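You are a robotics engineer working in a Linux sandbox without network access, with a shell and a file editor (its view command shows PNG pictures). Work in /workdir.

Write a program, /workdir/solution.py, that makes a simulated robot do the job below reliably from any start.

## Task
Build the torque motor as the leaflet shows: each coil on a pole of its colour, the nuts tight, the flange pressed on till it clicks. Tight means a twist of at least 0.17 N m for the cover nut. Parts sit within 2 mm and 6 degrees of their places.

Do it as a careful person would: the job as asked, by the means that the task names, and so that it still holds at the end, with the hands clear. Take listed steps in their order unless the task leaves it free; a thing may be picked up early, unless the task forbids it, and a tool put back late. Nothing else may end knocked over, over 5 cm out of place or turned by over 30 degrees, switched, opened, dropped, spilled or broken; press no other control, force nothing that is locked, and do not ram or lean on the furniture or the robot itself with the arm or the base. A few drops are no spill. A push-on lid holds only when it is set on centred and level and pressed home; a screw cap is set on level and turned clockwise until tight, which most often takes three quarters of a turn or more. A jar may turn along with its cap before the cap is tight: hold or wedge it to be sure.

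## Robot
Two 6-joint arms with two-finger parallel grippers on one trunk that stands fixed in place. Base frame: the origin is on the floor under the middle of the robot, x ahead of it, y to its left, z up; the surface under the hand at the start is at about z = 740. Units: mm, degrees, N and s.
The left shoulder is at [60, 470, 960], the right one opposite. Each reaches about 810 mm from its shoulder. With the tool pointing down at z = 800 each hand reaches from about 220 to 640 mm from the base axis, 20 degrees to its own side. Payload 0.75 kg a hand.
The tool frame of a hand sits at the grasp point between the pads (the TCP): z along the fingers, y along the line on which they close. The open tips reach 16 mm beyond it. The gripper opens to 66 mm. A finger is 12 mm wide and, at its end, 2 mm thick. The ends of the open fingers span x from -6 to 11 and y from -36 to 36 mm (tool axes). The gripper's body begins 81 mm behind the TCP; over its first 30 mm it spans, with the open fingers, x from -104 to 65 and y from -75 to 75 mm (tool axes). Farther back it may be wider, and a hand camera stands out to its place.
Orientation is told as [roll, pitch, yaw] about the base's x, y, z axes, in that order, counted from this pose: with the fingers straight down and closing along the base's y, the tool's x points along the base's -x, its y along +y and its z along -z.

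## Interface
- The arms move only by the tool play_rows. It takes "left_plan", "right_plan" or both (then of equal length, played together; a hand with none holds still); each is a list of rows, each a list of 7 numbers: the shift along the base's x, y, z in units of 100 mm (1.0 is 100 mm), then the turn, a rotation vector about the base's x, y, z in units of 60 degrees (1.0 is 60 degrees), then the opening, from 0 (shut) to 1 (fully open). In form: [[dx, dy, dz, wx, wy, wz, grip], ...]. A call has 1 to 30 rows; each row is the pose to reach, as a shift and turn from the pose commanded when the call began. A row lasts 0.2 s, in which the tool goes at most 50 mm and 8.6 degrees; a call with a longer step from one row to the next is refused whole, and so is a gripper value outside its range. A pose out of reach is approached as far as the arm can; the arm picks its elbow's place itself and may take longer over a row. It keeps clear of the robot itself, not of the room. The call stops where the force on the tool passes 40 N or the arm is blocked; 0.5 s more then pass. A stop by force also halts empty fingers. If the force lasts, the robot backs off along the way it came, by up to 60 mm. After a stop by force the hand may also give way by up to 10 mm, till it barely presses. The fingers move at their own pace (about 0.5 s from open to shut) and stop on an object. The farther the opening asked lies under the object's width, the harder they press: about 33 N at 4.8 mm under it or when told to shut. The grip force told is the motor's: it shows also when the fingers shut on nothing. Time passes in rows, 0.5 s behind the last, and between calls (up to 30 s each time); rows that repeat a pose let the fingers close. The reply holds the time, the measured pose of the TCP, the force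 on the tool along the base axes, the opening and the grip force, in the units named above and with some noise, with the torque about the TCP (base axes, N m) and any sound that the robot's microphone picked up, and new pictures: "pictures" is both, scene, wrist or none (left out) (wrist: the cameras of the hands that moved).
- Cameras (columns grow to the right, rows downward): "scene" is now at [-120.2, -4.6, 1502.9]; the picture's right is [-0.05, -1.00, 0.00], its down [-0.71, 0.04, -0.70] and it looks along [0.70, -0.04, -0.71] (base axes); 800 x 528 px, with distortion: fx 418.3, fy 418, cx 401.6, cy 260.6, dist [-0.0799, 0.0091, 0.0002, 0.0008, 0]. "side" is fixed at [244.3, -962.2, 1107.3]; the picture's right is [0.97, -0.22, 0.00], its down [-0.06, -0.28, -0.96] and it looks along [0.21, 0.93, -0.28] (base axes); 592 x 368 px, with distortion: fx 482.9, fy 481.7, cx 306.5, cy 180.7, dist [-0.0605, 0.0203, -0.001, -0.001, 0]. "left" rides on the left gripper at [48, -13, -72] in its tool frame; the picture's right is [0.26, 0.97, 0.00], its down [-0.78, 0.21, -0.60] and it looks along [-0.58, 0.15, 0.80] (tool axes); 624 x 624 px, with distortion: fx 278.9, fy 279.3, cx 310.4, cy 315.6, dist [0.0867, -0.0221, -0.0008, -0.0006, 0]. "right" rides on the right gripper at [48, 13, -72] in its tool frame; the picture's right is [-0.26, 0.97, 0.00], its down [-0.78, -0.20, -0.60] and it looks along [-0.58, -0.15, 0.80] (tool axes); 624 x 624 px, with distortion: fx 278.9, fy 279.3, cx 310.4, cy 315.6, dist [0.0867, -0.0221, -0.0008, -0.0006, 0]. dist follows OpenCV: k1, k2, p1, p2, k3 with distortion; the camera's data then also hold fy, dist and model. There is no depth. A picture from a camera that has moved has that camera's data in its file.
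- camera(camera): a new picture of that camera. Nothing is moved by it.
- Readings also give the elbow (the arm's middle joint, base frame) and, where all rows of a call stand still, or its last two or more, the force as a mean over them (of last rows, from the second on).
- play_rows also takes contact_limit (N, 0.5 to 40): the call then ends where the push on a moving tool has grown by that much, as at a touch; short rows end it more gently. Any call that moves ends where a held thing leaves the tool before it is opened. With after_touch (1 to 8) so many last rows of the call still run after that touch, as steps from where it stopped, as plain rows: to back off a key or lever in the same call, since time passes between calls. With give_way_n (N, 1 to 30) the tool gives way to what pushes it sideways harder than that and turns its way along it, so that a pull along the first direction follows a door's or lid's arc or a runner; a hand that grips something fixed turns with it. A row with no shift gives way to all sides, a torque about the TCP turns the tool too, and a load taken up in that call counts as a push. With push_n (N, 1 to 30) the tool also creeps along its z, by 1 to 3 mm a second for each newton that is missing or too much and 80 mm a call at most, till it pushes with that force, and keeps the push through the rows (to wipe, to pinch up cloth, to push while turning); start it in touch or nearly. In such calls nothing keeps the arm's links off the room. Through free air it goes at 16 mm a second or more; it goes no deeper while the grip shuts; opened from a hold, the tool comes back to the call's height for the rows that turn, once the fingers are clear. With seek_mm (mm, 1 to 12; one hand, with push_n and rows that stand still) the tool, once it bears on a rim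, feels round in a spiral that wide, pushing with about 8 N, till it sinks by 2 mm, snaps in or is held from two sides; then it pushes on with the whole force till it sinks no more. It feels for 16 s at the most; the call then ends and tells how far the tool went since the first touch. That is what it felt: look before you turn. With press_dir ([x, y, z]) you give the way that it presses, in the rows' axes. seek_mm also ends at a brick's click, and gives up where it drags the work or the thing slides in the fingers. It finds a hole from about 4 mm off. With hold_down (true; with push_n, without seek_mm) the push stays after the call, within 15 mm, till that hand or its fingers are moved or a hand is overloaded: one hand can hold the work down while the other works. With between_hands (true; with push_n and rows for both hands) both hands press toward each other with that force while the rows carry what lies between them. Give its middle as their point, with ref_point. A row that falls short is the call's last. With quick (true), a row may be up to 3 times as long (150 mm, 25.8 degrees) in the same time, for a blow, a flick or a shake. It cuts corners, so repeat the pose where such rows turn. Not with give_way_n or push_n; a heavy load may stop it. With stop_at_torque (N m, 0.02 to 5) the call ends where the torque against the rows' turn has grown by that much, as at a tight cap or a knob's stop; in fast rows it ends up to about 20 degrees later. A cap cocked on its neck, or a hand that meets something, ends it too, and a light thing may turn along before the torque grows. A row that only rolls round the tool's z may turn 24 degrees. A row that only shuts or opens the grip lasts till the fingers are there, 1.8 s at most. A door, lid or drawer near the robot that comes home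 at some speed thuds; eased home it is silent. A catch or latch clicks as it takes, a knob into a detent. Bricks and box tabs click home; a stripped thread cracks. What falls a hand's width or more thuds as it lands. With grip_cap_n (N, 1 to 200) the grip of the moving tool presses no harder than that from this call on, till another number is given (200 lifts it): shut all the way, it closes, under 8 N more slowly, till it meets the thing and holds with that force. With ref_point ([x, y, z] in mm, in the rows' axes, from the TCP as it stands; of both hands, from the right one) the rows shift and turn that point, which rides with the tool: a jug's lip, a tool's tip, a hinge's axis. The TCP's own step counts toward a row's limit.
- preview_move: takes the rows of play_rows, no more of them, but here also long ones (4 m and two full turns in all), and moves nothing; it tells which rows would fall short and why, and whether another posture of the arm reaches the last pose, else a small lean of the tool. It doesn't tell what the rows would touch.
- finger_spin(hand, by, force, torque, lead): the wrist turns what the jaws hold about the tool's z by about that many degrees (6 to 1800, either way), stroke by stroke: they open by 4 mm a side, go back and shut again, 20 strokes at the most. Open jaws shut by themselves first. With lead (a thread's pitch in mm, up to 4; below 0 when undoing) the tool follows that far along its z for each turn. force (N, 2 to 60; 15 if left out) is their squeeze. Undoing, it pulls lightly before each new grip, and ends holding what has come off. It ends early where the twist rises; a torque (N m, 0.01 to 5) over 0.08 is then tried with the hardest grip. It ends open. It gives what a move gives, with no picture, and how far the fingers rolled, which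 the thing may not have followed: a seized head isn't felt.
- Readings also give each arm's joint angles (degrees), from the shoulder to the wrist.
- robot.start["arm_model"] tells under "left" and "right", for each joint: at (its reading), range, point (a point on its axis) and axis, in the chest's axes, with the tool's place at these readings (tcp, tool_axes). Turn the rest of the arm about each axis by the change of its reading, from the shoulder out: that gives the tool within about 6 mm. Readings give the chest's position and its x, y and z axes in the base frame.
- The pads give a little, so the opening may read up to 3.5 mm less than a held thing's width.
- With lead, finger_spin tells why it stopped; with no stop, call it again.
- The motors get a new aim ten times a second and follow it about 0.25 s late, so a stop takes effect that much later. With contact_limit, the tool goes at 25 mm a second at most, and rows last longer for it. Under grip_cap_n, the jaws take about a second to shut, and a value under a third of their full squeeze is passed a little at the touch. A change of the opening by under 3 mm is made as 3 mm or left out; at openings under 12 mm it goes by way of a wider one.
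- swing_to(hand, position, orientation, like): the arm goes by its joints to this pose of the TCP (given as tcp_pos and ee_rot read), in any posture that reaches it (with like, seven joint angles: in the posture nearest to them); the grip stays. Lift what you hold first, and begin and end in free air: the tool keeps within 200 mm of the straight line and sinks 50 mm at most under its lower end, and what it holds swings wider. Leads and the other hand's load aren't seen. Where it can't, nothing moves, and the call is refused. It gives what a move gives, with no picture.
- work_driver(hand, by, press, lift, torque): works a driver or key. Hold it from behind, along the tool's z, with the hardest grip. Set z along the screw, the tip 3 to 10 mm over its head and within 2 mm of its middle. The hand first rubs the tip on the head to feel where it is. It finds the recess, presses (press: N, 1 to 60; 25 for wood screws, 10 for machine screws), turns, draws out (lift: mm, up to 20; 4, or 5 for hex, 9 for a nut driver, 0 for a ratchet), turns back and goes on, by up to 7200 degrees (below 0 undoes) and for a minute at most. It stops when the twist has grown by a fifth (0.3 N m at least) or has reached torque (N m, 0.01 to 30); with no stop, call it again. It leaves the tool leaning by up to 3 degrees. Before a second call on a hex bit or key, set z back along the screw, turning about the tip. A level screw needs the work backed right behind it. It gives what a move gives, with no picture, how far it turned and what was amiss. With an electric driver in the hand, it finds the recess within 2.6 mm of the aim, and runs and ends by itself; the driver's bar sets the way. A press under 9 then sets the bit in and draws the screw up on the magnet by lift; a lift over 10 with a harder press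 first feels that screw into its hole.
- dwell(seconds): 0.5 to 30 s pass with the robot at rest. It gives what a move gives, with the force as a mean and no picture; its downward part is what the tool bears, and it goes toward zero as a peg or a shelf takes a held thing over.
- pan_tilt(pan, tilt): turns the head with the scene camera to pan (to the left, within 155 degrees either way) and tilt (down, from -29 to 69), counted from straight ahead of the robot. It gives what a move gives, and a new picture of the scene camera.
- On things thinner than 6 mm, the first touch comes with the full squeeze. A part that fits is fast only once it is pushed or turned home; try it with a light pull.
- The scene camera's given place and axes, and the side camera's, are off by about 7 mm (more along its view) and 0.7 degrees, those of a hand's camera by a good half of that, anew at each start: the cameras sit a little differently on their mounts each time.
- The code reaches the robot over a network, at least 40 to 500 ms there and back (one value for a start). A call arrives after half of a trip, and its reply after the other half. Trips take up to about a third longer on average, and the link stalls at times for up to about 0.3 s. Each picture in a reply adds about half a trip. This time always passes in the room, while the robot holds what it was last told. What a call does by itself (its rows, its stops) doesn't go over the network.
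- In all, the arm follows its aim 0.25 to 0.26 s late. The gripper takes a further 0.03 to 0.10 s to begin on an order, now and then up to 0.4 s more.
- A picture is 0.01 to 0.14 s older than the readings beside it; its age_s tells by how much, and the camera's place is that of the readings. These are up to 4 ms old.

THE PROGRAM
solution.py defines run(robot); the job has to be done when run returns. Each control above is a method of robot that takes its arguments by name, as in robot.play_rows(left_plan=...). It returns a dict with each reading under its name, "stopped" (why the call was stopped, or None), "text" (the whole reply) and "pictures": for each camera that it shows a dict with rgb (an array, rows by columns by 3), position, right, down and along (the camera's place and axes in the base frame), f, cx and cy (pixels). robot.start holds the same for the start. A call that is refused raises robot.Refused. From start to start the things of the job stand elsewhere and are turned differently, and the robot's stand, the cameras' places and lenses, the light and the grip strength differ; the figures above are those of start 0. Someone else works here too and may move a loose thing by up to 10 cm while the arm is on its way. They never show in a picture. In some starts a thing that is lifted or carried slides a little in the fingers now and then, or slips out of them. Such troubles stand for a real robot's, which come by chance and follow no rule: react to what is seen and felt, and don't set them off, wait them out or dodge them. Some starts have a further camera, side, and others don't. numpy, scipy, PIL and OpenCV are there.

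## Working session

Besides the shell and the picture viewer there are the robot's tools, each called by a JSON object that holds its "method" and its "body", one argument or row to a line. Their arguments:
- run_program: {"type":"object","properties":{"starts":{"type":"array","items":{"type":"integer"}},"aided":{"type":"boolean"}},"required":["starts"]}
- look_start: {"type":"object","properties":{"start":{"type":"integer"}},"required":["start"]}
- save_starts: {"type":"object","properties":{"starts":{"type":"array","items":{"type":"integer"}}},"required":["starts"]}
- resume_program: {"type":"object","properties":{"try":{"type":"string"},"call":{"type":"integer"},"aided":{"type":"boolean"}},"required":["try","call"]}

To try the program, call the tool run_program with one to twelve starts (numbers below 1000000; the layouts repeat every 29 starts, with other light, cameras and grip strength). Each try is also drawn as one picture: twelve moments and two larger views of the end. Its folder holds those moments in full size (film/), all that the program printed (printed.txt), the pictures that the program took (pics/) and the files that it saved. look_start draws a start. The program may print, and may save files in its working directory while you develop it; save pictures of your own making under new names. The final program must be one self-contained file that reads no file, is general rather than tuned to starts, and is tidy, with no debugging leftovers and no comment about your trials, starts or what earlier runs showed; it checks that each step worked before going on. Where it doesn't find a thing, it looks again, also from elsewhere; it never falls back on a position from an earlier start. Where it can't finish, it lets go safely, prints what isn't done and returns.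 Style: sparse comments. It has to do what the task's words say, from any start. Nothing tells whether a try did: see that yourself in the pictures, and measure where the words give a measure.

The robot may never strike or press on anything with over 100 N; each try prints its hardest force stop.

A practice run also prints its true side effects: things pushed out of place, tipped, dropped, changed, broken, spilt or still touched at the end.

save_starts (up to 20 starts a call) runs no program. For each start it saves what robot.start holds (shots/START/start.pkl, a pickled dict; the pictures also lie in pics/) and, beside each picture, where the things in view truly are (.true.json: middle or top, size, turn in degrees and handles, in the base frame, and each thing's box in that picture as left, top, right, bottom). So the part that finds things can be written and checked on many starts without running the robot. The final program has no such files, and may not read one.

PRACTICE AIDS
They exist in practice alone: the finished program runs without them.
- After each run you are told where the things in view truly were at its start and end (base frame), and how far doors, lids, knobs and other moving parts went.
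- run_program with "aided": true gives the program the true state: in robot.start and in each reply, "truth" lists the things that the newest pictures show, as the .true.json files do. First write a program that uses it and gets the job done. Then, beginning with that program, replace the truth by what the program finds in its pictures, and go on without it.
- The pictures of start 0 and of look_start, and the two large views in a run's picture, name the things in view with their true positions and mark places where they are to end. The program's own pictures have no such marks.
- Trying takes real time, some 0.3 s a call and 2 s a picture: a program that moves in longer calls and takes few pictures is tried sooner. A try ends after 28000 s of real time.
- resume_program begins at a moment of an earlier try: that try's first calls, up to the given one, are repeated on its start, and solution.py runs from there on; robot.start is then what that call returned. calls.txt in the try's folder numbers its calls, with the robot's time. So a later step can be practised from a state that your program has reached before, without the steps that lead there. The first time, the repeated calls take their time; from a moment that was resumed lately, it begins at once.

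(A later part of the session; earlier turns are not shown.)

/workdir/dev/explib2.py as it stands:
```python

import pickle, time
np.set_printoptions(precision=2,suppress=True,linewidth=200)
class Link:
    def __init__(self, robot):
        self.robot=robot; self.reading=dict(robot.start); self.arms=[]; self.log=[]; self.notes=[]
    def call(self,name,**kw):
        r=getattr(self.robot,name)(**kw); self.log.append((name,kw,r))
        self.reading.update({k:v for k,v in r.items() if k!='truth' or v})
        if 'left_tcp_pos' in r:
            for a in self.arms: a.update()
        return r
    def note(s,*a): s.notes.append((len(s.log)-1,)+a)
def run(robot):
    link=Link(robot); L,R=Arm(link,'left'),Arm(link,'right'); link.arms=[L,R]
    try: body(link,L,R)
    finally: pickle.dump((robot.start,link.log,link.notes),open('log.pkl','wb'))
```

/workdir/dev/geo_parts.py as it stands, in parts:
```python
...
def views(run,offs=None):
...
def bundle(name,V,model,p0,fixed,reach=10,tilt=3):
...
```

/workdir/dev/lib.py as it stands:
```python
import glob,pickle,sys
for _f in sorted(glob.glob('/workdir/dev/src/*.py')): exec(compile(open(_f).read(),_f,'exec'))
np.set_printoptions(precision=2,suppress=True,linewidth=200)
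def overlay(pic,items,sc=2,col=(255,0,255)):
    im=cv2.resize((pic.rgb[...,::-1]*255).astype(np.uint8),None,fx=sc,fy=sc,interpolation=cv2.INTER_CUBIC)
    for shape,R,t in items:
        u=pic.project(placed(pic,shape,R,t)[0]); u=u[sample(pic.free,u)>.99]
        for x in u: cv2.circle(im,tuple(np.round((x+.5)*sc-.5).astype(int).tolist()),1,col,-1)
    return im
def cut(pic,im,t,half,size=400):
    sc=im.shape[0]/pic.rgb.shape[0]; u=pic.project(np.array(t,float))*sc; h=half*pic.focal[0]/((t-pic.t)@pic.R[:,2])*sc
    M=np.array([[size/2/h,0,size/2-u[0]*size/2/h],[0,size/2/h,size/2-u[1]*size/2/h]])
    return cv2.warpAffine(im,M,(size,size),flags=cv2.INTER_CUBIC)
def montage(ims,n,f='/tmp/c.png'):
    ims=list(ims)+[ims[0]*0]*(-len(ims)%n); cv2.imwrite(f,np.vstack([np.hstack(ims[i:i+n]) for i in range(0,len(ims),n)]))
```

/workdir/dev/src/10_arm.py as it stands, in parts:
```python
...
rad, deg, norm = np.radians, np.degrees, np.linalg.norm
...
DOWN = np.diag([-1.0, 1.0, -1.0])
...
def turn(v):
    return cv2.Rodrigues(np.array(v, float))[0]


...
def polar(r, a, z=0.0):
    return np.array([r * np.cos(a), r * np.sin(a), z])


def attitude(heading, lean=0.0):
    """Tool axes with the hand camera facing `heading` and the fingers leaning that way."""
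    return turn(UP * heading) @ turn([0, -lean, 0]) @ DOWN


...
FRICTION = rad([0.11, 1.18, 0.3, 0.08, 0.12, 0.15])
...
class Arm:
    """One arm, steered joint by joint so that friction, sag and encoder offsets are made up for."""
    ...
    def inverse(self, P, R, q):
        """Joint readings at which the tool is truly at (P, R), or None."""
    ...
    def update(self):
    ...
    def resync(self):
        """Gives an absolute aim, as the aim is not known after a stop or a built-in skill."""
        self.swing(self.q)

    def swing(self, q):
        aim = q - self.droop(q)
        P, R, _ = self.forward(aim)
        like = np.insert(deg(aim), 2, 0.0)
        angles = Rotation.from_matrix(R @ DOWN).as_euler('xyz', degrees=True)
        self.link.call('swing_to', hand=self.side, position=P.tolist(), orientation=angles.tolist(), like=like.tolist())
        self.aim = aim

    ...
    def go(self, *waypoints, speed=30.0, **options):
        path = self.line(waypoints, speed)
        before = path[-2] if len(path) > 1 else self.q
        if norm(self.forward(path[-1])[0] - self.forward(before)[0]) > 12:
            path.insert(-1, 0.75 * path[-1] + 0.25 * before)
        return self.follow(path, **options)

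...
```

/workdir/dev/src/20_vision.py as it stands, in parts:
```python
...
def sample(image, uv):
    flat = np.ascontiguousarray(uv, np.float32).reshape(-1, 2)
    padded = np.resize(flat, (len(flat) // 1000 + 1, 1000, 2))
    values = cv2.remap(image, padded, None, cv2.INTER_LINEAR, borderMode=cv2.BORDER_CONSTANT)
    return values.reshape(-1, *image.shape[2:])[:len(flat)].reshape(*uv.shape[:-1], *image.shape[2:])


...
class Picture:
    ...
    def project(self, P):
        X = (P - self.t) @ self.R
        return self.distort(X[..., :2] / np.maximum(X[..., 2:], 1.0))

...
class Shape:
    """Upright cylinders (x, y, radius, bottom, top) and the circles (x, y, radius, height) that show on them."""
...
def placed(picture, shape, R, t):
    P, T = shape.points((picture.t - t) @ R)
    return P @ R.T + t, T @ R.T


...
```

View /tmp/c.png

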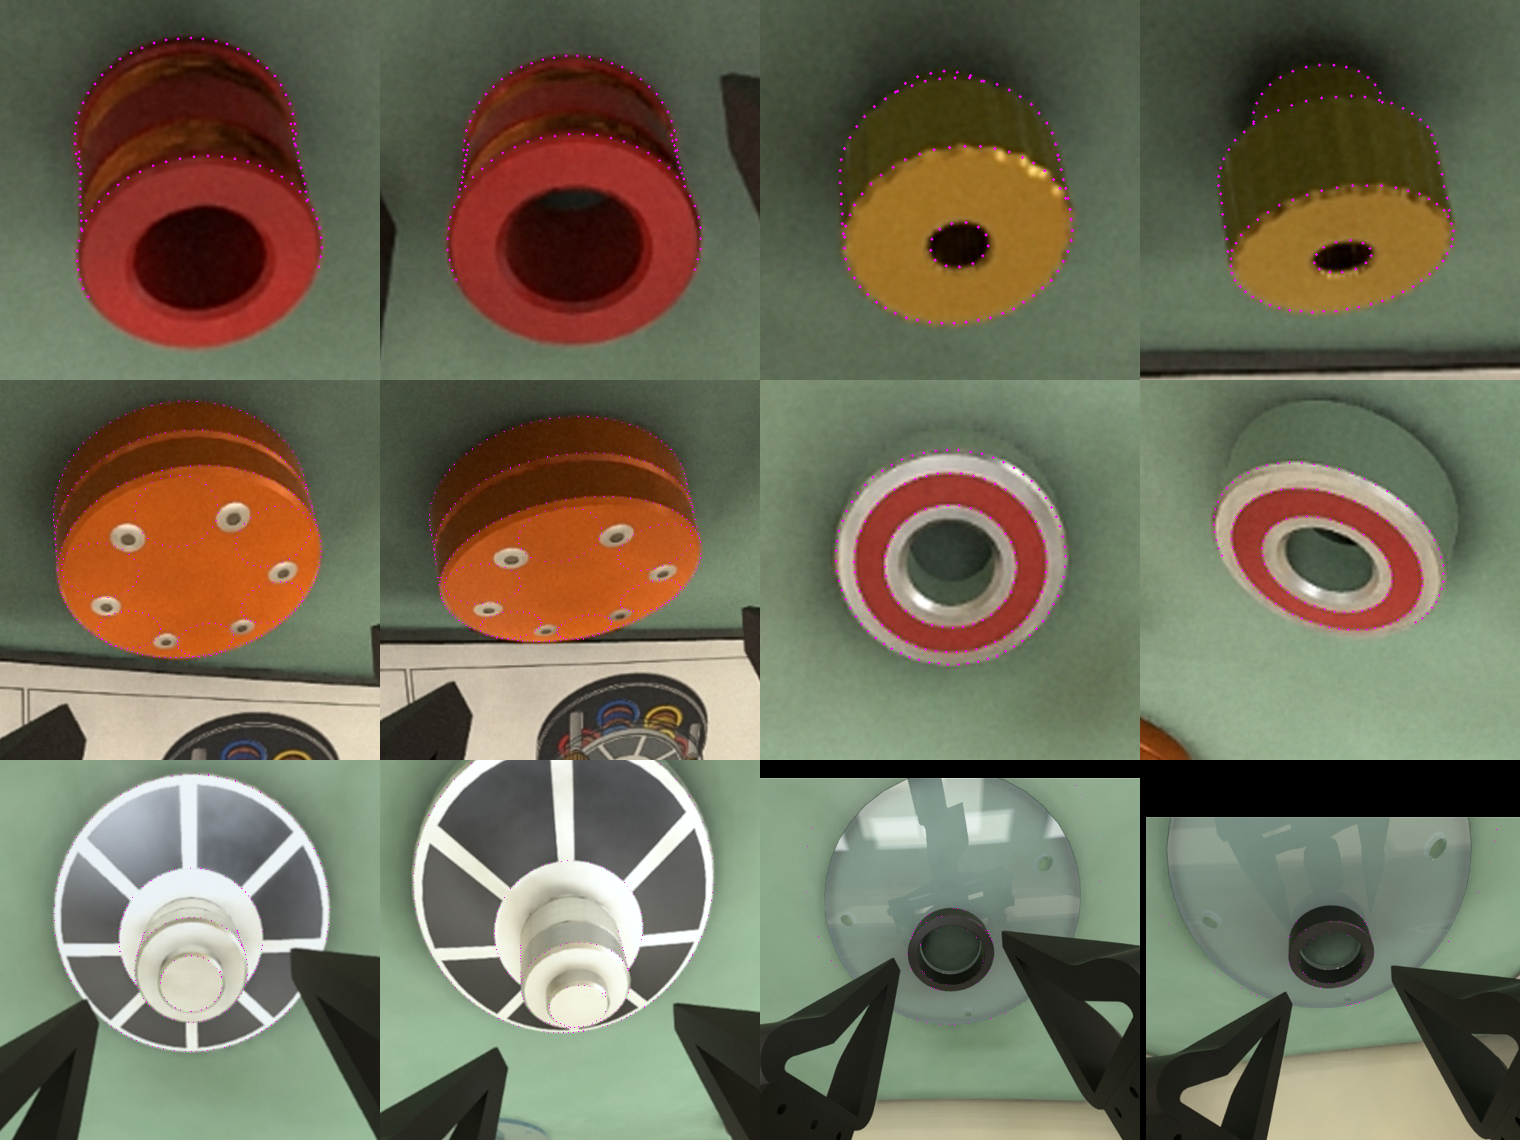

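```bash
cd /workdir; cat > /tmp/g.py <<'E'
__name__='x'
exec(open('/workdir/dev/geo_parts.py').read())
def overlay(pic,items,sc=2,col=(255,0,255)):
    im=cv2.resize((pic.rgb[...,::-1]*255).astype(np.uint8),None,fx=sc,fy=sc,interpolation=cv2.INTER_CUBIC)
    for shape,R,t in items:
        u=pic.project(placed(pic,shape,R,t)[0]); u=u[sample(pic.free,u)>.99]
        for x in u: cv2.circle(im,tuple(np.round((x+.5)*sc-.5).astype(int).tolist()),2,col,-1)
    return im
A=views('010_start0',[0.4,0.91,-1.46,-1.87,1.57,3.7]); B=views('009_start12'); ims=[]
at=lambda *c:np.array([*c[:2],740.])
L=pickle.load(open('dev/layouts.pkl','rb')); yaw=[t['yaw'] for t in L[12] if t['name']=='motor cover'][0]; print(yaw)
ims+=bundle('coil',[(A[i][0],at(294,-125)) for i in range(9,16)],lambda p:Shape([(0,0,p['rw'],2,22)],[(0,0,p['ro'],p['zo']),(0,0,p['ri'],p['zi']),(0,0,p['rb'],p['zb'])],1.5),dict(ro=15,zo=23.5,ri=8.8,zi=23.3,rb=15,zb=.5,rw=14.3),['zo','ro'],5,.5)[3:7:2]
ims+=bundle('flange',[(A[i][0],at(632,-84)) for i in range(4,8)],lambda p:Shape([(0,0,27,0,p['zo'])],[(0,0,27,p['zo']),(0,0,27,p['zb']),(0,0,27,p['zg'])]+[(*polar(p['R'],p['a']+k*np.pi/3)[:2],p['rs'],p['zs']) for k in range(6)],1.5),dict(zo=14.2,zb=.5,zg=6.5,R=20,a=rad(-3),rs=2.8,zs=15),['zb'],5,.5)[1:3]
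ims+=bundle('rotor',[(B[i][0],at(*B[i][1][4])) for i in range(0,7)],lambda p:Shape([(0,0,p['rh'],p['zd'],p['zh']),(0,0,p['rs'],p['zh'],42.5)],[(0,0,58,p['ze']),(0,0,p['r1'],p['zd']),(0,0,p['r2'],p['zd']),(0,0,p['rh'],p['zh']),(0,0,p['rs'],42.5)],2,[(0,0,58,0,p['ze']-.5)]),dict(ze=7.5,zd=8,r1=55,r2=30,rh=20,zh=34,rs=10.4),[],14)[1:7:3]
ims+=bundle('cover',[(B[i][0],at(*B[i][1][4])) for i in range(7,14)],lambda p:Shape([(0,0,p['rc'],p['zp'],19.5)],[(0,0,82,p['ze']),(0,0,p['rc'],p['zp']),(0,0,p['rc'],19.5),(0,0,p['ri'],p['zi'])]+[(*polar(70,p['a']+k*2*np.pi/3)[:2],p['rh'],p['zh']) for k in range(3)],2),dict(ze=4,zp=4,rc=20,ri=15.5,zi=19.5,a=rad(yaw+90),rh=4.5,zh=4),[],14)[1:7:3]
montage(ims,4)
E
python /tmp/g.py
```

```text
42.0
coil {'ro': 15.0, 'zo': 23.5, 'ri': 8.15, 'zi': 23.16, 'rb': 15.0, 'zb': 1.16, 'rw': 14.58} [0.1  0.11 0.09 0.14 0.1  0.14 0.12]
    [([0.8, 2.3, -0.8], [-0.1, 0.0]), ([1.0, 2.6, -1.1], [-0.0, -0.1]), ([1.3, 2.9, -0.9], [0.0, -0.1]), ([1.5, 3.3, -0.8], [-0.0, -0.0]), ([0.6, 2.2, -1.4], [-0.0, -0.0]), ([1.0, 3.1, -1.1], [0.0, -0.2]), ([2.0, 2.0, -1.6], [0.1, -0.1])]
flange {'zo': 14.1, 'zb': 0.5, 'zg': 6.72, 'R': 18.99, 'a': -0.06, 'rs': 3.03, 'zs': 14.95} [0.11 0.14 0.18 0.11]
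    [([1.9, -1.4, -1.0], [0.1, -0.2]), ([0.9, -2.0, -1.1], [0.2, -0.3]), ([0.9, -1.7, -1.2], [0.2, -0.3]), ([0.8, -2.1, -1.2], [0.1, -0.2])]
rotor {'ze': 7.65, 'zd': 7.68, 'r1': 55.37, 'r2': 31.3, 'rh': 19.97, 'zh': 35.76, 'rs': 10.99} [0.1  0.1  0.11 0.11 0.14 0.09 0.14]
    [([0.9, 1.6, -1.5], [0.5, -0.6]), ([0.6, 0.9, -1.2], [0.5, -0.5]), ([0.3, 1.3, -0.8], [0.5, -0.6]), ([0.6, 0.3, -1.0], [0.5, -0.4]), ([1.2, -0.3, 0.5], [0.1, -0.7]), ([-0.3, 1.4, -2.0], [0.8, -0.4]), ([1.8, -1.3, 1.2], [-0.2, -0.8])]
cover {'ze': 4.04, 'zp': 6.74, 'rc': 20.53, 'ri': 15.72, 'zi': 20.77, 'a': 2.31, 'rh': 3.48, 'zh': 3.57} [0.35 0.29 0.34 0.25 0.2  0.27 0.21]
    [([2.0, 1.0, 1.5], [0.5, -0.2]), ([1.4, 0.9, 1.6], [0.4, -0.4]), ([1.6, 0.8, 1.5], [0.2, -0.3]), ([1.7, 0.6, 1.4], [0.7, -0.4]), ([1.1, -0.2, 2.0], [-0.2, -0.8]), ([3.3, -1.5, 2.8], [-0.3, 0.2]), ([1.1, 0.2, 1.8], [0.4, -0.5])]
```

View /tmp/c.png

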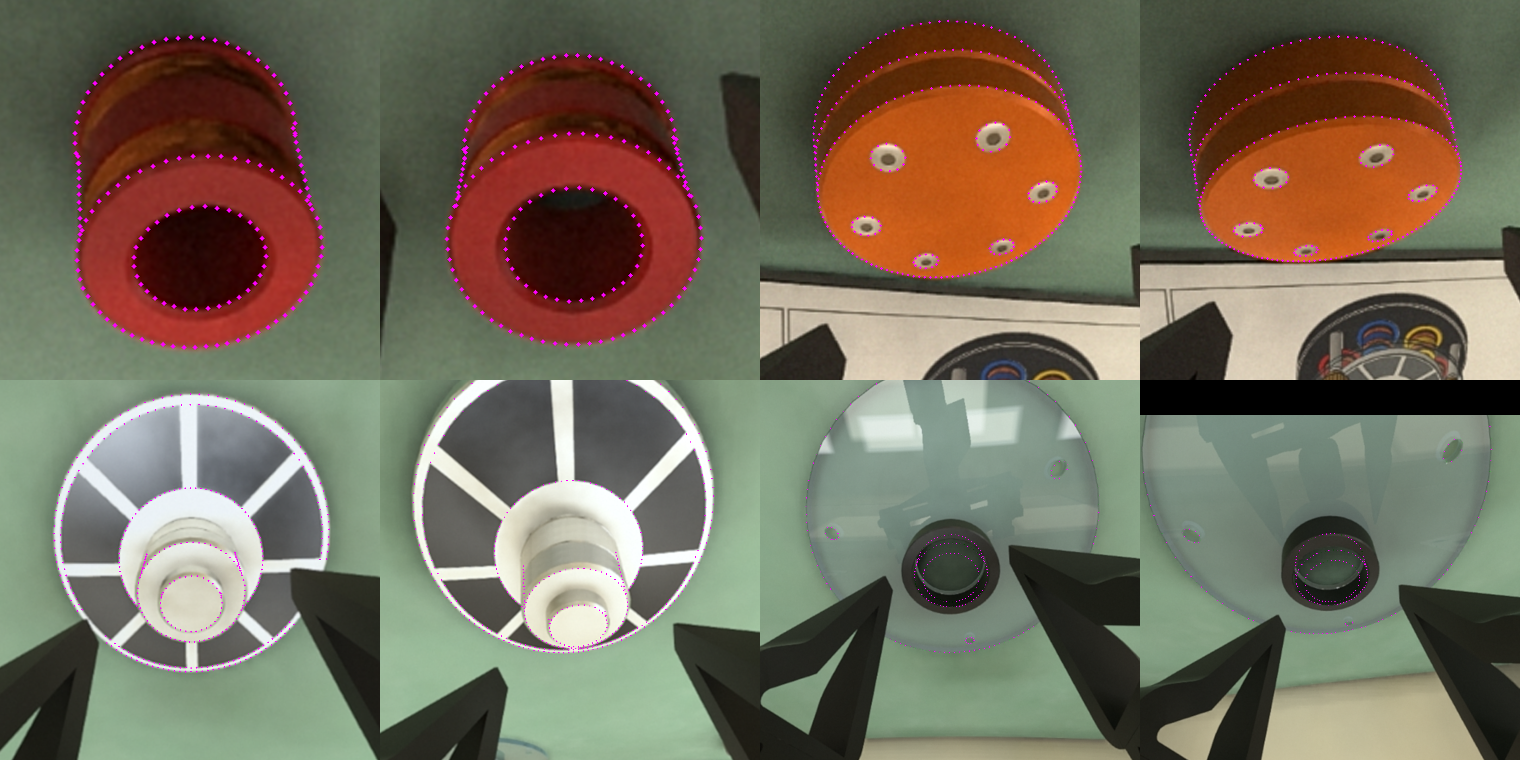

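```bash
cd /workdir; python - <<'E'
s=open('/tmp/g.py').read().split('\n')
s=[l for l in s if not l.startswith("ims+=bundle('coil'") and not l.startswith("ims+=bundle('flange'")]
s='\n'.join(s).replace("rc=20,ri=15.5","rc=23.7,ri=18.8").replace("[],14)[1:7:3]","[],6)[1:7:3]").replace("montage(ims,4)","montage(ims,2)").replace("rh=20,zh=34,rs=10.4","rh=18,zh=34,rs=10")
s=s.replace("A=views(","_c=cut\ncut=lambda pic,im,t,h,size:_c(pic,im,t+[0,0,10],45,600)\nA=views(")
open('/tmp/g2.py','w').write(s)
E
python /tmp/g2.py
```

```text
42.0
rotor {'ze': 7.62, 'zd': 7.65, 'r1': 55.38, 'r2': 31.29, 'rh': 19.91, 'zh': 35.54, 'rs': 11.0} [0.1  0.1  0.1  0.12 0.14 0.6  0.14]
    [([0.9, 1.6, -1.5], [0.5, -0.6]), ([0.6, 0.9, -1.2], [0.5, -0.5]), ([0.3, 1.3, -0.8], [0.5, -0.6]), ([0.6, 0.3, -1.0], [0.5, -0.4]), ([1.2, -0.3, 0.6], [0.1, -0.7]), ([-1.9, 1.0, 2.2], [-0.5, 1.4]), ([1.8, -1.3, 1.3], [-0.2, -0.8])]
cover {'ze': 1.7, 'zp': 4.45, 'rc': 23.7, 'ri': 18.88, 'zi': 18.98, 'a': 2.33, 'rh': 3.64, 'zh': 1.22} [0.48 0.39 0.49 0.33 0.22 0.17 0.28]
    [([-0.4, 3.9, 5.2], [-2.1, -0.9]), ([-1.2, 3.7, 5.1], [-1.6, -1.0]), ([2.5, -3.0, 4.8], [2.0, 0.7]), ([2.7, 4.1, 4.8], [-0.9, 0.9]), ([1.3, -0.3, 4.4], [-0.1, -0.6]), ([-0.2, -1.9, 5.1], [-0.0, -1.2]), ([1.3, 0.2, 4.3], [0.4, -0.3])]
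```

View /tmp/c.png

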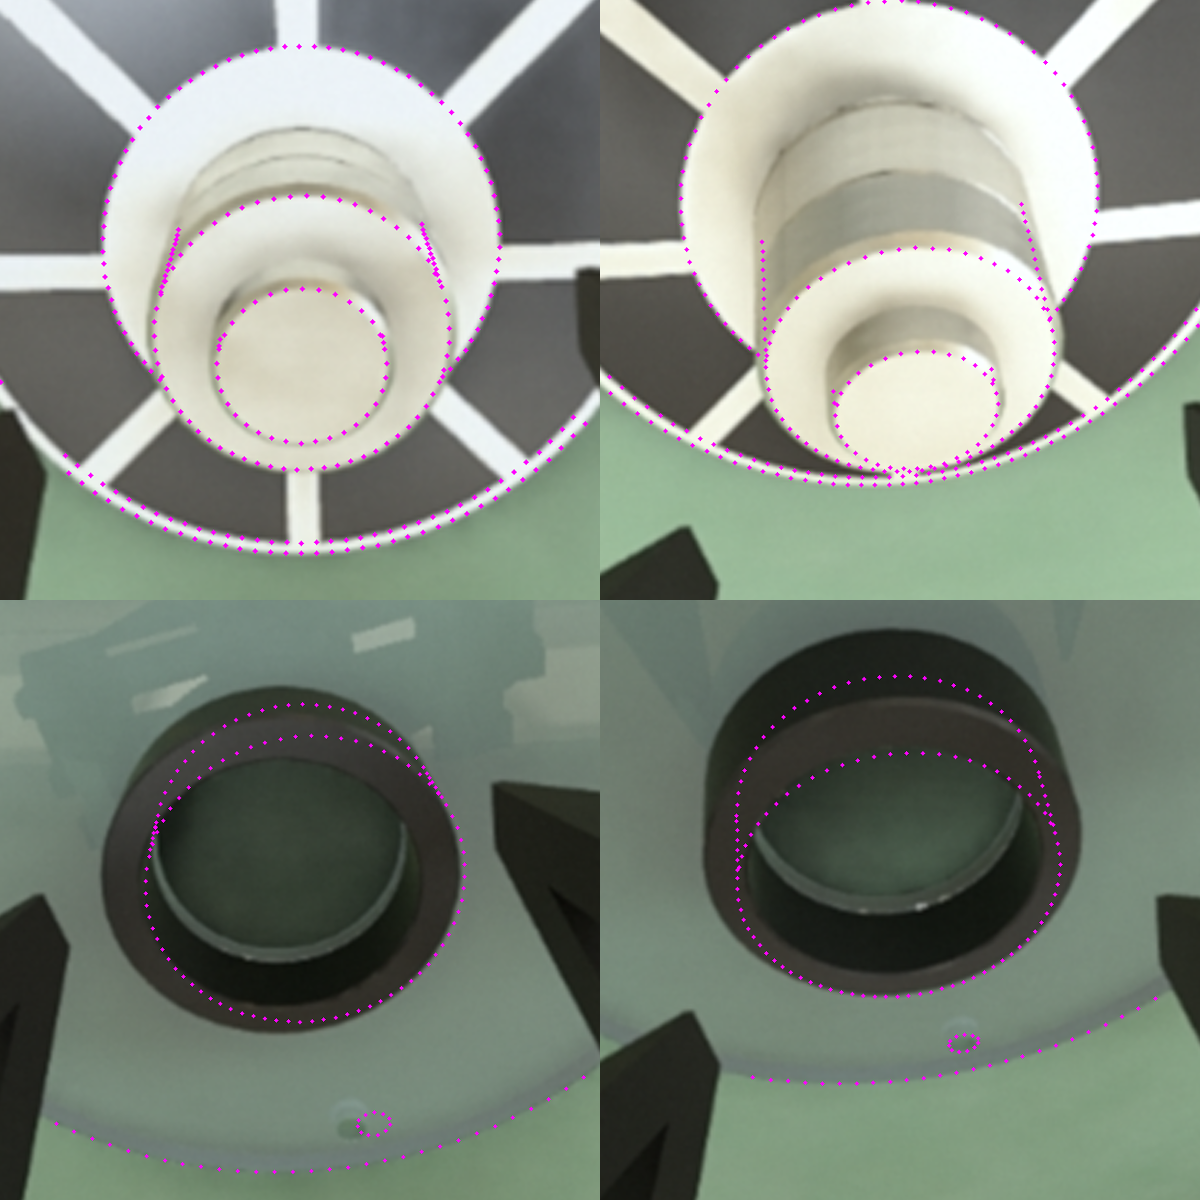

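```bash
cd /workdir; python - <<'E'
s=open('/tmp/g2.py').read().split('\n')
s=[l for l in s if not l.startswith("ims+=bundle('rotor'")]
s='\n'.join(s).replace("rc=23.7,ri=18.8","rc=28,ri=22").replace("[(0,0,p['rc'],p['zp'],19.5)]","[(0,0,p['rc'],p['zp'],18.9)]").replace("[],6)[1:7:3]","[],4)[1:7:3]")
s=s.replace("montage(ims,2)","""for i in(8,11,9,10):
    pic=B[i][0]
    for k in range(3):
        c=at(*B[i][1][4])+polar(70,rad(yaw+90+120*k))+[1,.5,2]; ims.append(np.pad(_c(pic,(pic.rgb[...,::-1]*255).astype(np.uint8),c,12,200),((0,0),(0,0),(0,0))))
cv2.imwrite('/tmp/c.png',np.vstack([np.hstack(ims[:2]),np.hstack(ims[2:8]),np.hstack(ims[8:])]))""")
open('/tmp/g3.py','w').write(s)
E
python /tmp/g3.py
```

```text
42.0
cover {'ze': 5.3, 'zp': 5.91, 'rc': 27.86, 'ri': 21.82, 'zi': 19.55, 'a': 2.31, 'rh': 3.45, 'zh': 4.92} [0.14 0.12 0.13 0.13 0.11 0.14 0.11]
    [([1.6, 0.9, -0.0], [0.7, -0.7]), ([1.2, 0.7, 0.2], [0.6, -0.7]), ([1.2, 0.5, 0.1], [0.6, -0.7]), ([1.5, 0.7, -0.0], [0.5, -0.6]), ([0.9, -0.6, 0.9], [0.1, -0.7]), ([0.8, -1.7, 1.6], [-0.2, -0.7]), ([1.0, 0.2, 0.4], [0.4, -0.7])]
```

View /tmp/c.png

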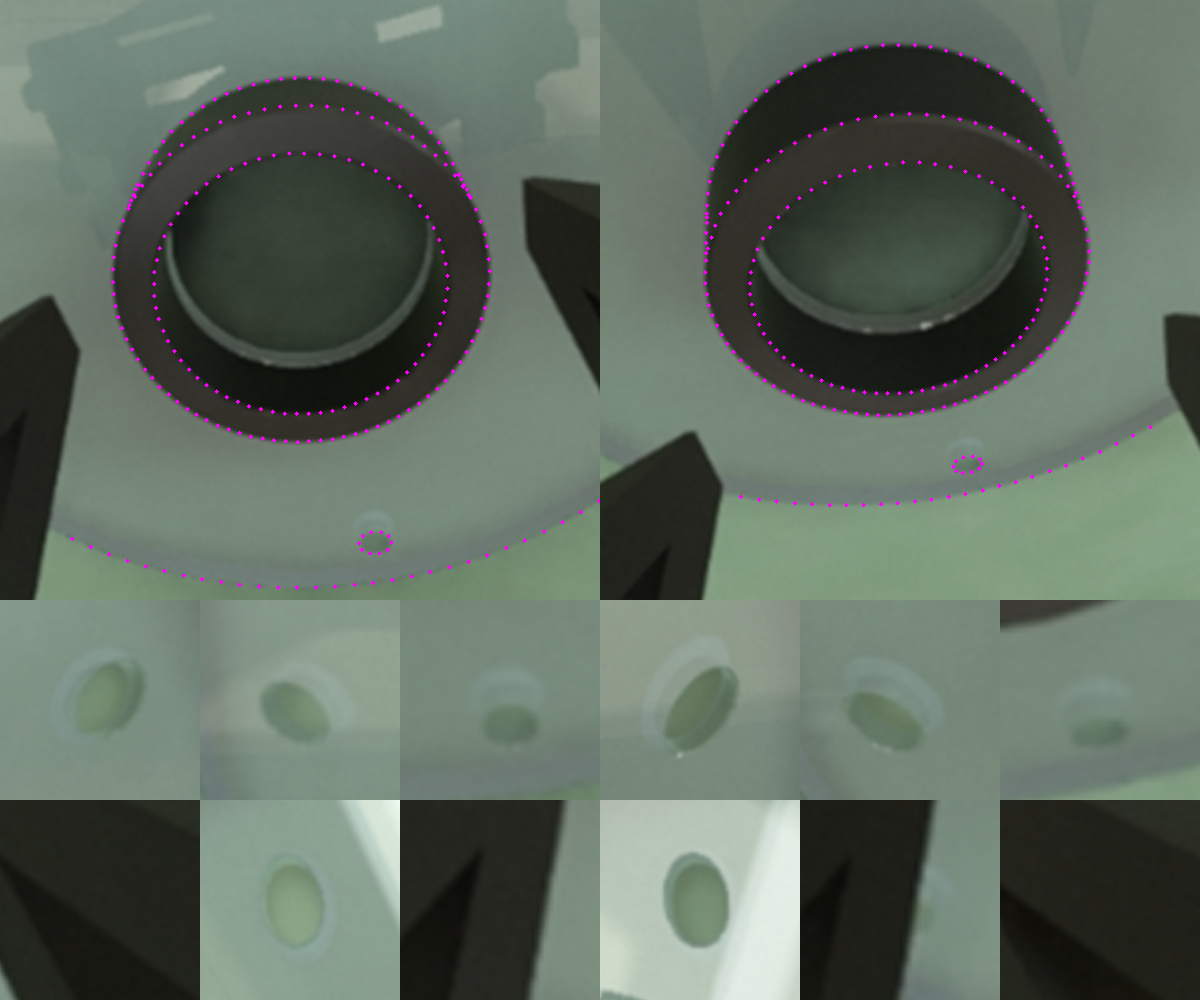

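```bash
cd /workdir
cat > /tmp/body.py <<'E'
def body(link,L,R):
    A=R; A.resync(); rng=np.random.default_rng(1)
    L.resync(); L.go((np.array([300,470,950.]),attitude(0)))
    for P,h,l in(([466,-130,850],0.5,0),([560,-100,850],0.6,.4),([330,-250,830],0.2,0)):
        P=np.array(P,float); A.go((P,attitude(h,l))); link.note('far')
        for k in range(14):
            d=rng.normal(size=6)*rad([.3,.4,.5,.4,.5,.5])*(rng.random(6)<.7); q=A.q+d; q0=A.q.copy()
            A.swing(q+np.sign(d)*FRICTION); link.note('swing',q0,d,A.aim.copy(),A.q.copy())
            if k%4==3:
                link.call('dwell',seconds=2); link.note('dwell',A.q.copy()); link.call('dwell',seconds=5); link.note('dwell',A.q.copy())
    print(link.reading['text'])
E
cat dev/src/10_arm.py dev/explib2.py /tmp/body.py > solution.py
```

```text
(no output)
```

{"method": "run_program", "body": {
  "starts": [0],
  "aided": true
}}

```text
start 0: the program ran to its end; ended at 131 s after 66 calls; force stops 0; side effects: none; picture: runs/012_start0/film.png
truly, at the start (base frame, mm): motor stator middle [466.0, -78.0, 776.0], turned -96.0 degrees; red coil middle [294.0, -125.0, 752.0], turned 9.0 degrees; yellow coil middle [286.0, 25.0, 752.0], turned 116.0 degrees; blue coil middle [597.0, 82.0, 752.0], turned -95.0 degrees; red coil middle [554.0, 196.0, 752.0], turned -66.0 degrees; yellow coil middle [477.0, 59.0, 752.0], turned 175.0 degrees; blue coil middle [337.0, 82.0, 752.0], turned -31.0 degrees; ball bearing middle [436.0, 218.0, 745.0], turned 1.0 degrees; magnet rotor middle [336.0, -270.0, 761.0], turned -173.0 degrees; motor cover middle [547.0, -330.0, 750.0], turned -102.0 degrees; output flange middle [632.0, -84.0, 747.0], turned -3.0 degrees; cover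 nut middle [401.0, 58.0, 749.0], turned -72.0 degrees; cover nut middle [622.0, -169.0, 749.0], turned -144.0 degrees; cover nut middle [409.0, 132.0, 749.0], turned 145.0 degrees; green plug middle [430.0, -618.0, 747.0], turned 1.0 degrees
truly, at the end (base frame, mm): motor stator middle [466.0, -78.0, 776.0], turned -96.0 degrees; red coil middle [294.0, -125.0, 752.0], turned 9.0 degrees; yellow coil middle [286.0, 25.0, 752.0], turned 116.0 degrees; blue coil middle [597.0, 82.0, 752.0], turned -95.0 degrees; red coil middle [554.0, 196.0, 752.0], turned -66.0 degrees; yellow coil middle [477.0, 59.0, 752.0], turned 175.0 degrees; blue coil middle [337.0, 82.0, 752.0], turned -31.0 degrees; ball bearing middle [436.0, 218.0, 745.0], turned 1.0 degrees; magnet rotor middle [336.0, -270.0, 761.0], turned -173.0 degrees; motor cover middle [547.0, -330.0, 750.0], turned -102.0 degrees; output flange middle [632.0, -84.0, 747.0], turned -3.0 degrees; cover nut middle [401.0, 58.0, 749.0], turned -72.0 degrees; cover nut middle [622.0, -169.0, 749.0], turned -144.0 degrees; cover nut middle [409.0, 132.0, 749.0], turned 145.0 degrees; green plug middle [430.0, -618.0, 747.0], turned 1.0 degrees; orange plug middle [480.0, -648.0, 747.0], turned 1.0 degrees
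time_s: 130.4
left_tcp_pos: [299.0, 470.1, 955.1]
left_ee_rot: [-0.2, -1.1, 0.1]
left_force: [1.1, -0.2, -0.6]
left_ft_torque: [-0.01, 0.01, 0.01]
left_opening: 66.1
left_grip_force: 0.0
left_joint angles: [-0.2, -19.6, 0.0, 130.7, 0.2, 67.9, -0.2]
left_elbow: [15.0, 469.9, 1262.9]
right_tcp_pos: [316.4, -262.0, 802.3]
right_ee_rot: [-1.7, 5.7, 13.8]
right_force: [4.9, 4.8, -8.9]
right_ft_torque: [0.01, -0.17, 0.1]
right_opening: 66.1
right_grip_force: 0.0
right_joint angles: [38.5, 18.5, 0.0, 120.0, 1.2, 47.5, 23.7]
right_elbow: [179.1, -376.2, 1226.0]
chest position: [0.0, 0.2, 960.1]
chest axes: [[1.0, 0.0, 0.0], [0.0, 1.0, 0.0], [0.0, 0.0, 1.0]]
head pan, tilt: [-3.0, 45.2]
```

```bash
cd /workdir; python - <<'E'
exec(open('/workdir/dev/lib.py').read())
st,log,notes=pickle.load(open('runs/012_start0/log.pkl','rb'))
for n in notes:
    t=log[n[0]][2]['time_s']
    if n[1]=='swing': q0,d,aim,q=n[2:]; print(t,'want',deg(d),'miss',deg(q-q0-d)); last=q
    elif n[1]=='dwell': print(t,'    creep',deg(n[2]-last)); last=n[2]
    else: print('far')
print(log[-3][2]['text'][:300])
E
```

```text
far
8.9 want [ 0.    0.33  0.17 -0.52  0.    0.22] miss [-0.   -0.14 -0.04 -0.02  0.02 -0.14]
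9.9 want [-0.22 -0.07 -0.    0.24  0.02 -0.  ] miss [ 0.03  0.04  0.04  0.08 -0.04 -0.1 ]
10.9 want [-0.81 -0.76 -0.   -0.17  0.    0.11] miss [ 0.11  0.17 -0.03  0.11 -0.01 -0.  ]
11.9 want [-0.15 -0.    0.08  0.04 -0.   -0.34] miss [-0.01 -0.03 -0.05  0.04  0.16 -0.25]
14.7     creep [-0.01  0.03 -0.08 -0.    0.09 -0.01]
20.4     creep [-0.01 -0.03  0.01 -0.01 -0.02 -0.  ]
21.4 want [ 0.18  0.    0.   -0.    0.37 -0.25] miss [-0.13 -0.04  0.01 -0.01 -0.03 -0.32]
22.3 want [ 0.02  0.   -0.   -0.44  0.1  -0.  ] miss [ 0.04 -0.01 -0.03  0.35 -0.03 -0.01]
23.3 want [-0.    0.3   0.13  0.   -0.17 -0.  ] miss [ 0.01 -0.26  0.17 -0.08 -0.33 -0.03]
24.2 want [ 0.27  0.27 -0.32 -0.    0.22  0.23] miss [-0.09  0.02 -0.11 -0.01  0.19 -0.2 ]
27.0     creep [ 0.01  0.03 -0.1   0.04 -0.03 -0.  ]
32.8     creep [ 0.08  0.1  -0.16 -0.01  0.05  0.09]
33.8 want [-0.04  0.   -0.71  0.13 -0.33  0.  ] miss [ 0.03  0.02  0.21 -0.06 -0.09 -0.07]
34.8 want [ 0.53 -0.04 -0.34  0.06 -0.1   0.43] miss [-0.05  0.03 -0.28 -0.06  0.1  -0.04]
35.7 want [ 0.46 -0.61 -1.23  0.25  1.27 -0.  ] miss [-0.09  0.24 -0.08  0.08  0.01  0.03]
36.7 want [-0.12  0.11 -0.09 -0.34 -0.16 -0.48] miss [ 0.11 -0.14  0.01 -0.08 -0.23  0.13]
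39.5     creep [-0.01  0.05 -0.   -0.06 -0.1   0.  ]
45.2     creep [-0.03  0.1  -0.07 -0.05  0.02 -0.01]
46.2 want [ 0.15 -0.17 -0.    0.17  0.   -0.58] miss [-0.02  0.14 -0.02 -0.07 -0.13 -0.12]
47.2 want [-0.12  0.65 -0.59  0.06 -0.   -0.  ] miss [ 0.04 -0.13 -0.13  0.05  0.04 -0.06]
far
49.8 want [ 0.59  0.08 -0.3  -0.   -0.04  0.  ] miss [-0.05 -0.06 -0.31  0.09  0.12  0.03]
50.8 want [ 0.    0.53  0.    0.06 -0.47  0.  ] miss [ 0.04 -0.42  0.06  0.13 -0.1  -0.19]
51.8 want [-0.14  0.49  0.   -1.08  0.   -0.  ] miss [ 0.12 -0.3  -0.05 -0.31  0.05  0.28]
52.7 want [-0.32  0.   -0.34 -0.01 -0.63  0.93] miss [ 0.07 -0.03 -0.07  0.    0.22 -0.14]
55.5     creep [-0.05 -0.03 -0.09  0.01 -0.05  0.02]
61.2     creep [-0.04 -0.09 -0.14 -0.01  0.01 -0.02]
62.2 want [-0.04 -0.   -0.22 -0.08 -0.17  0.03] miss [ 0.03  0.02  0.18  0.07 -0.25 -0.03]
63.2 want [-0.38  0.   -0.   -0.3   0.18  0.2 ] miss [ 0.03 -0.   -0.08  0.22  0.33 -0.16]
64.2 want [-0.   -0.45  0.05 -0.07  0.1  -0.8 ] miss [-0.01  0.24 -0.09 -0.11  0.2   0.1 ]
65.1 want [-0.1  -0.    0.12 -0.3   0.   -0.23] miss [ 0.07 -0.06  0.45  0.25 -0.28 -0.18]
67.9     creep [-0.08 -0.04 -0.1   0.    0.42 -0.04]
73.7     creep [-0.02 -0.03 -0.16 -0.06  0.04  0.05]
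74.6 want [-0.53 -0.    0.02 -0.54  0.   -0.03] miss [-0.03 -0.05  0.32  0.42 -0.24 -0.52]
75.6 want [ 0.93 -0.   -0.    0.   -0.02 -0.89] miss [-0.02  0.    0.1  -0.07 -0.12 -0.08]
76.6 want [ 0.13  0.   -0.34 -0.56 -0.11 -0.44] miss [-0.01  0.    0.25  0.22 -0.1   0.  ]
77.6 want [ 0.2   0.71 -0.15 -0.24 -0.08 -0.24] miss [ 0.05 -0.55  0.15 -0.18 -0.21  0.18]
80.4     creep [ 0.02  0.34 -0.4   0.17  0.3  -0.39]
86.1     creep [ 0.02  0.08 -0.11  0.   -0.03  0.01]
87.1 want [ 0.29 -0.    0.72 -0.25 -0.4  -0.18] miss [-0.04  0.06 -0.14  0.15  0.11 -0.33]
88.1 want [-0.19 -0.36 -0.   -0.   -0.52 -0.  ] miss [ 0.07 -0.16  0.23  0.04 -0.36 -0.18]
far
92.1 want [-0.4   0.25 -0.02  0.19  0.   -1.14] miss [ 0.08  0.29  0.07  0.11 -0.07 -0.03]
93.1 want [ 0.18  0.03 -0.4  -0.    0.44 -0.  ] miss [ 0.03  0.32  0.12 -0.11  0.02  0.09]
94.0 want [-0.32  0.23 -0.25  0.27  0.5  -0.37] miss [ 0.02  0.39  0.12 -0.03 -0.09 -0.22]
95.0 want [ 0.    0.   -0.   -0.21  0.67 -0.68] miss [-0.02  0.07 -0.05 -0.04 -0.1   0.25]
97.8     creep [ 0.01 -0.01  0.02 -0.01  0.06  0.01]
103.5     creep [ 0.03 -0.02  0.03 -0.06  0.03 -0.01]
104.5 want [ 0.   -0.    0.5  -0.   -0.09 -0.05] miss [-0.01 -0.03 -0.07 -0.09  0.04 -0.23]
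105.4 want [-0.08 -0.08 -0.85  0.08  0.12 -0.  ] miss [ 0.08  0.03  0.33 -0.01 -0.24 -0.11]
106.4 want [ 0.    0.    0.19  0.47 -0.5  -1.14] miss [-0.05  0.04 -0.25 -0.09  0.29 -0.06]
107.4 want [-0.22  0.36  0.06 -0.06  0.   -0.1 ] miss [ 0.02  0.3   0.25  0.09 -0.28  0.04]
110.2     creep [ 0.    0.03  0.08 -0.02  0.05  0.01]
115.9     creep [-0.05  0.1   0.08 -0.03 -0.02 -0.02]
116.9 want [ 0.13  0.59 -0.25  0.    0.09 -0.1 ] miss [-0.01  0.21  0.26 -0.03 -0.06  0.01]
117.9 want [-0.    0.44  0.69  0.35  0.   -0.21] miss [-0.04  0.29  0.15  0.03 -0.21 -0.01]
118.9 want [-0. -0. -0.  0.  0.  0.] miss [ 0.02  0.1  -0.   -0.11  0.19  0.19]
119.9 want [ 0.08  0.01 -0.12 -0.    0.07  0.22] miss [-0.06  0.31  0.15 -0.01 -0.27 -0.21]
122.6     creep [ 0.04  0.04 -0.08 -0.    0.01  0.02]
128.4     creep [ 0.01  0.04 -0.12  0.    0.1   0.  ]
129.4 want [ 0.09  0.24 -0.   -0.1   0.26  0.  ] miss [-0.08  0.34 -0.01  0.07 -0.27 -0.05]
130.4 want [-0.25 -0.47  0.    0.44  0.14  0.09] miss [-0.03  0.25 -0.03  0.2   0.03 -0.14]
time_s: 128.4
left_tcp_pos: [299.0, 470.1, 955.1]
left_ee_rot: [-0.2, -1.1, 0.1]
left_force: [0.7, 0.4, -0.3]
left_mean force: [0.46, -0.14, -0.19]
left_ft_torque: [-0.02, 0.02, 0.01]
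left_opening: 66.1
left_grip_force: 0.0
left_joint angles: [-0.2, -19.6, 0.0, 130.7, 0.2, 67.9, -0.2]
left_elbow: [1
```

```bash
cd /workdir; python - <<'E'
exec(open('/workdir/dev/lib.py').read())
# friction / sag vs lever from earlier logs (aim rebuilt from rows)
class FL:
    def __init__(s,st): s.reading=dict(st)
rows=[]
for run in('009_start12','010_start0','012_start0'):
    st,log,notes=pickle.load(open(f'runs/{run}/log.pkl','rb')); link=FL(st); A={s:Arm(link,s) for s in('left','right')}; cmd={}
    for i,(n,k,r) in enumerate(log):
        if run.startswith('010') and i>55: break
        link.reading.update(r)
        if 'left_tcp_pos' not in r: continue
        for s,a in A.items():
            q0=a.q.copy(); a.update(); prev=None
            if n=='swing_to' and k['hand']==s: cmd[s]=(np.array(k['position']),Rotation.from_euler('xyz',k['orientation'],degrees=True).as_matrix()@DOWN); prev=q0
            elif n=='play_rows' and s+'_plan' in k:
                pl=np.array(k[s+'_plan']); ps=[(cmd[s][0]+x[:3]*100,turn(rad(x[3:6]*60))@cmd[s][1]) for x in pl]; cmd[s]=ps[-1]
                if len(pl)<=2: prev=q0
            if prev is None: continue
            aim=a.inverse(*cmd[s],a.q)
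            if aim is None: continue
            rows.append(np.r_[deg(a.q-aim),deg(a.q-prev),-a.J[2],deg(a.q)])
X=np.array(rows); print(len(X))
for j in range(6):
    m=np.abs(X[:,6+j])>.2; e=X[m,j]; sg=np.sign(X[m,6+j]); lv=X[m,12+j]; l1=X[m,13]
    for nm,F in(('const',np.c_[1+0*e,-sg]),('lever',np.c_[1+0*e,lv/100,-sg,-sg*np.abs(lv)/100])):
        c=np.linalg.lstsq(F,e,rcond=None)[0]; print(j,m.sum(),nm,np.round(c,3).tolist(),(e-F@c).std().round(3),'lever range',lv.min().round(),lv.max().round())
E
python dev/geo_stator.py | sed -n 9,9p
```

```text
278
0 19 const [-0.056, 0.109] 0.092 lever range -0.0 -0.0
0 19 lever [-0.056, 0.0, 0.109, 0.0] 0.092 lever range -0.0 -0.0
1 99 const [1.104, 0.886] 0.525 lever range 306.0 693.0
1 99 lever [-0.384, 0.384, 0.73, 0.044] 0.329 lever range 306.0 693.0
2 78 const [0.325, 0.069] 0.38 lever range 116.0 405.0
2 78 lever [0.138, 0.072, 0.521, -0.164] 0.355 lever range 116.0 405.0
3 87 const [-0.156, -0.396] 0.906 lever range -3.0 9.0
3 87 lever [-0.21, -13.382, -0.52, 20.088] 0.891 lever range -3.0 9.0
4 100 const [0.061, -0.095] 0.254 lever range -70.0 143.0
4 100 lever [0.028, 0.084, -0.112, 0.025] 0.249 lever range -70.0 143.0
5 114 const [0.202, -0.31] 0.859 lever range -0.0 0.0
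5 114 lever [0.099, -496.711, -0.082, -1499.112] 0.817 lever range -0.0 0.0
2 0.155 {'Rb': 82.0, 'zb': 13.95, 'Rp': 46.16, 'rd': 19.63, 'rp': 7.95, 'zp': 38.47, 'r1': 8.99, 'z1': 41.62, 'r2': 5.98, 'z2': 62.87, 'Rs': 70.13, 'rs': 5.42, 'zs': 53.49, 'rt': 1.98, 'zt': 71.12, 'a0': -0.02, 'a1': 0.01, 'a2': 0.02, 'd1': 0.1, 'd2': 0.1}
```

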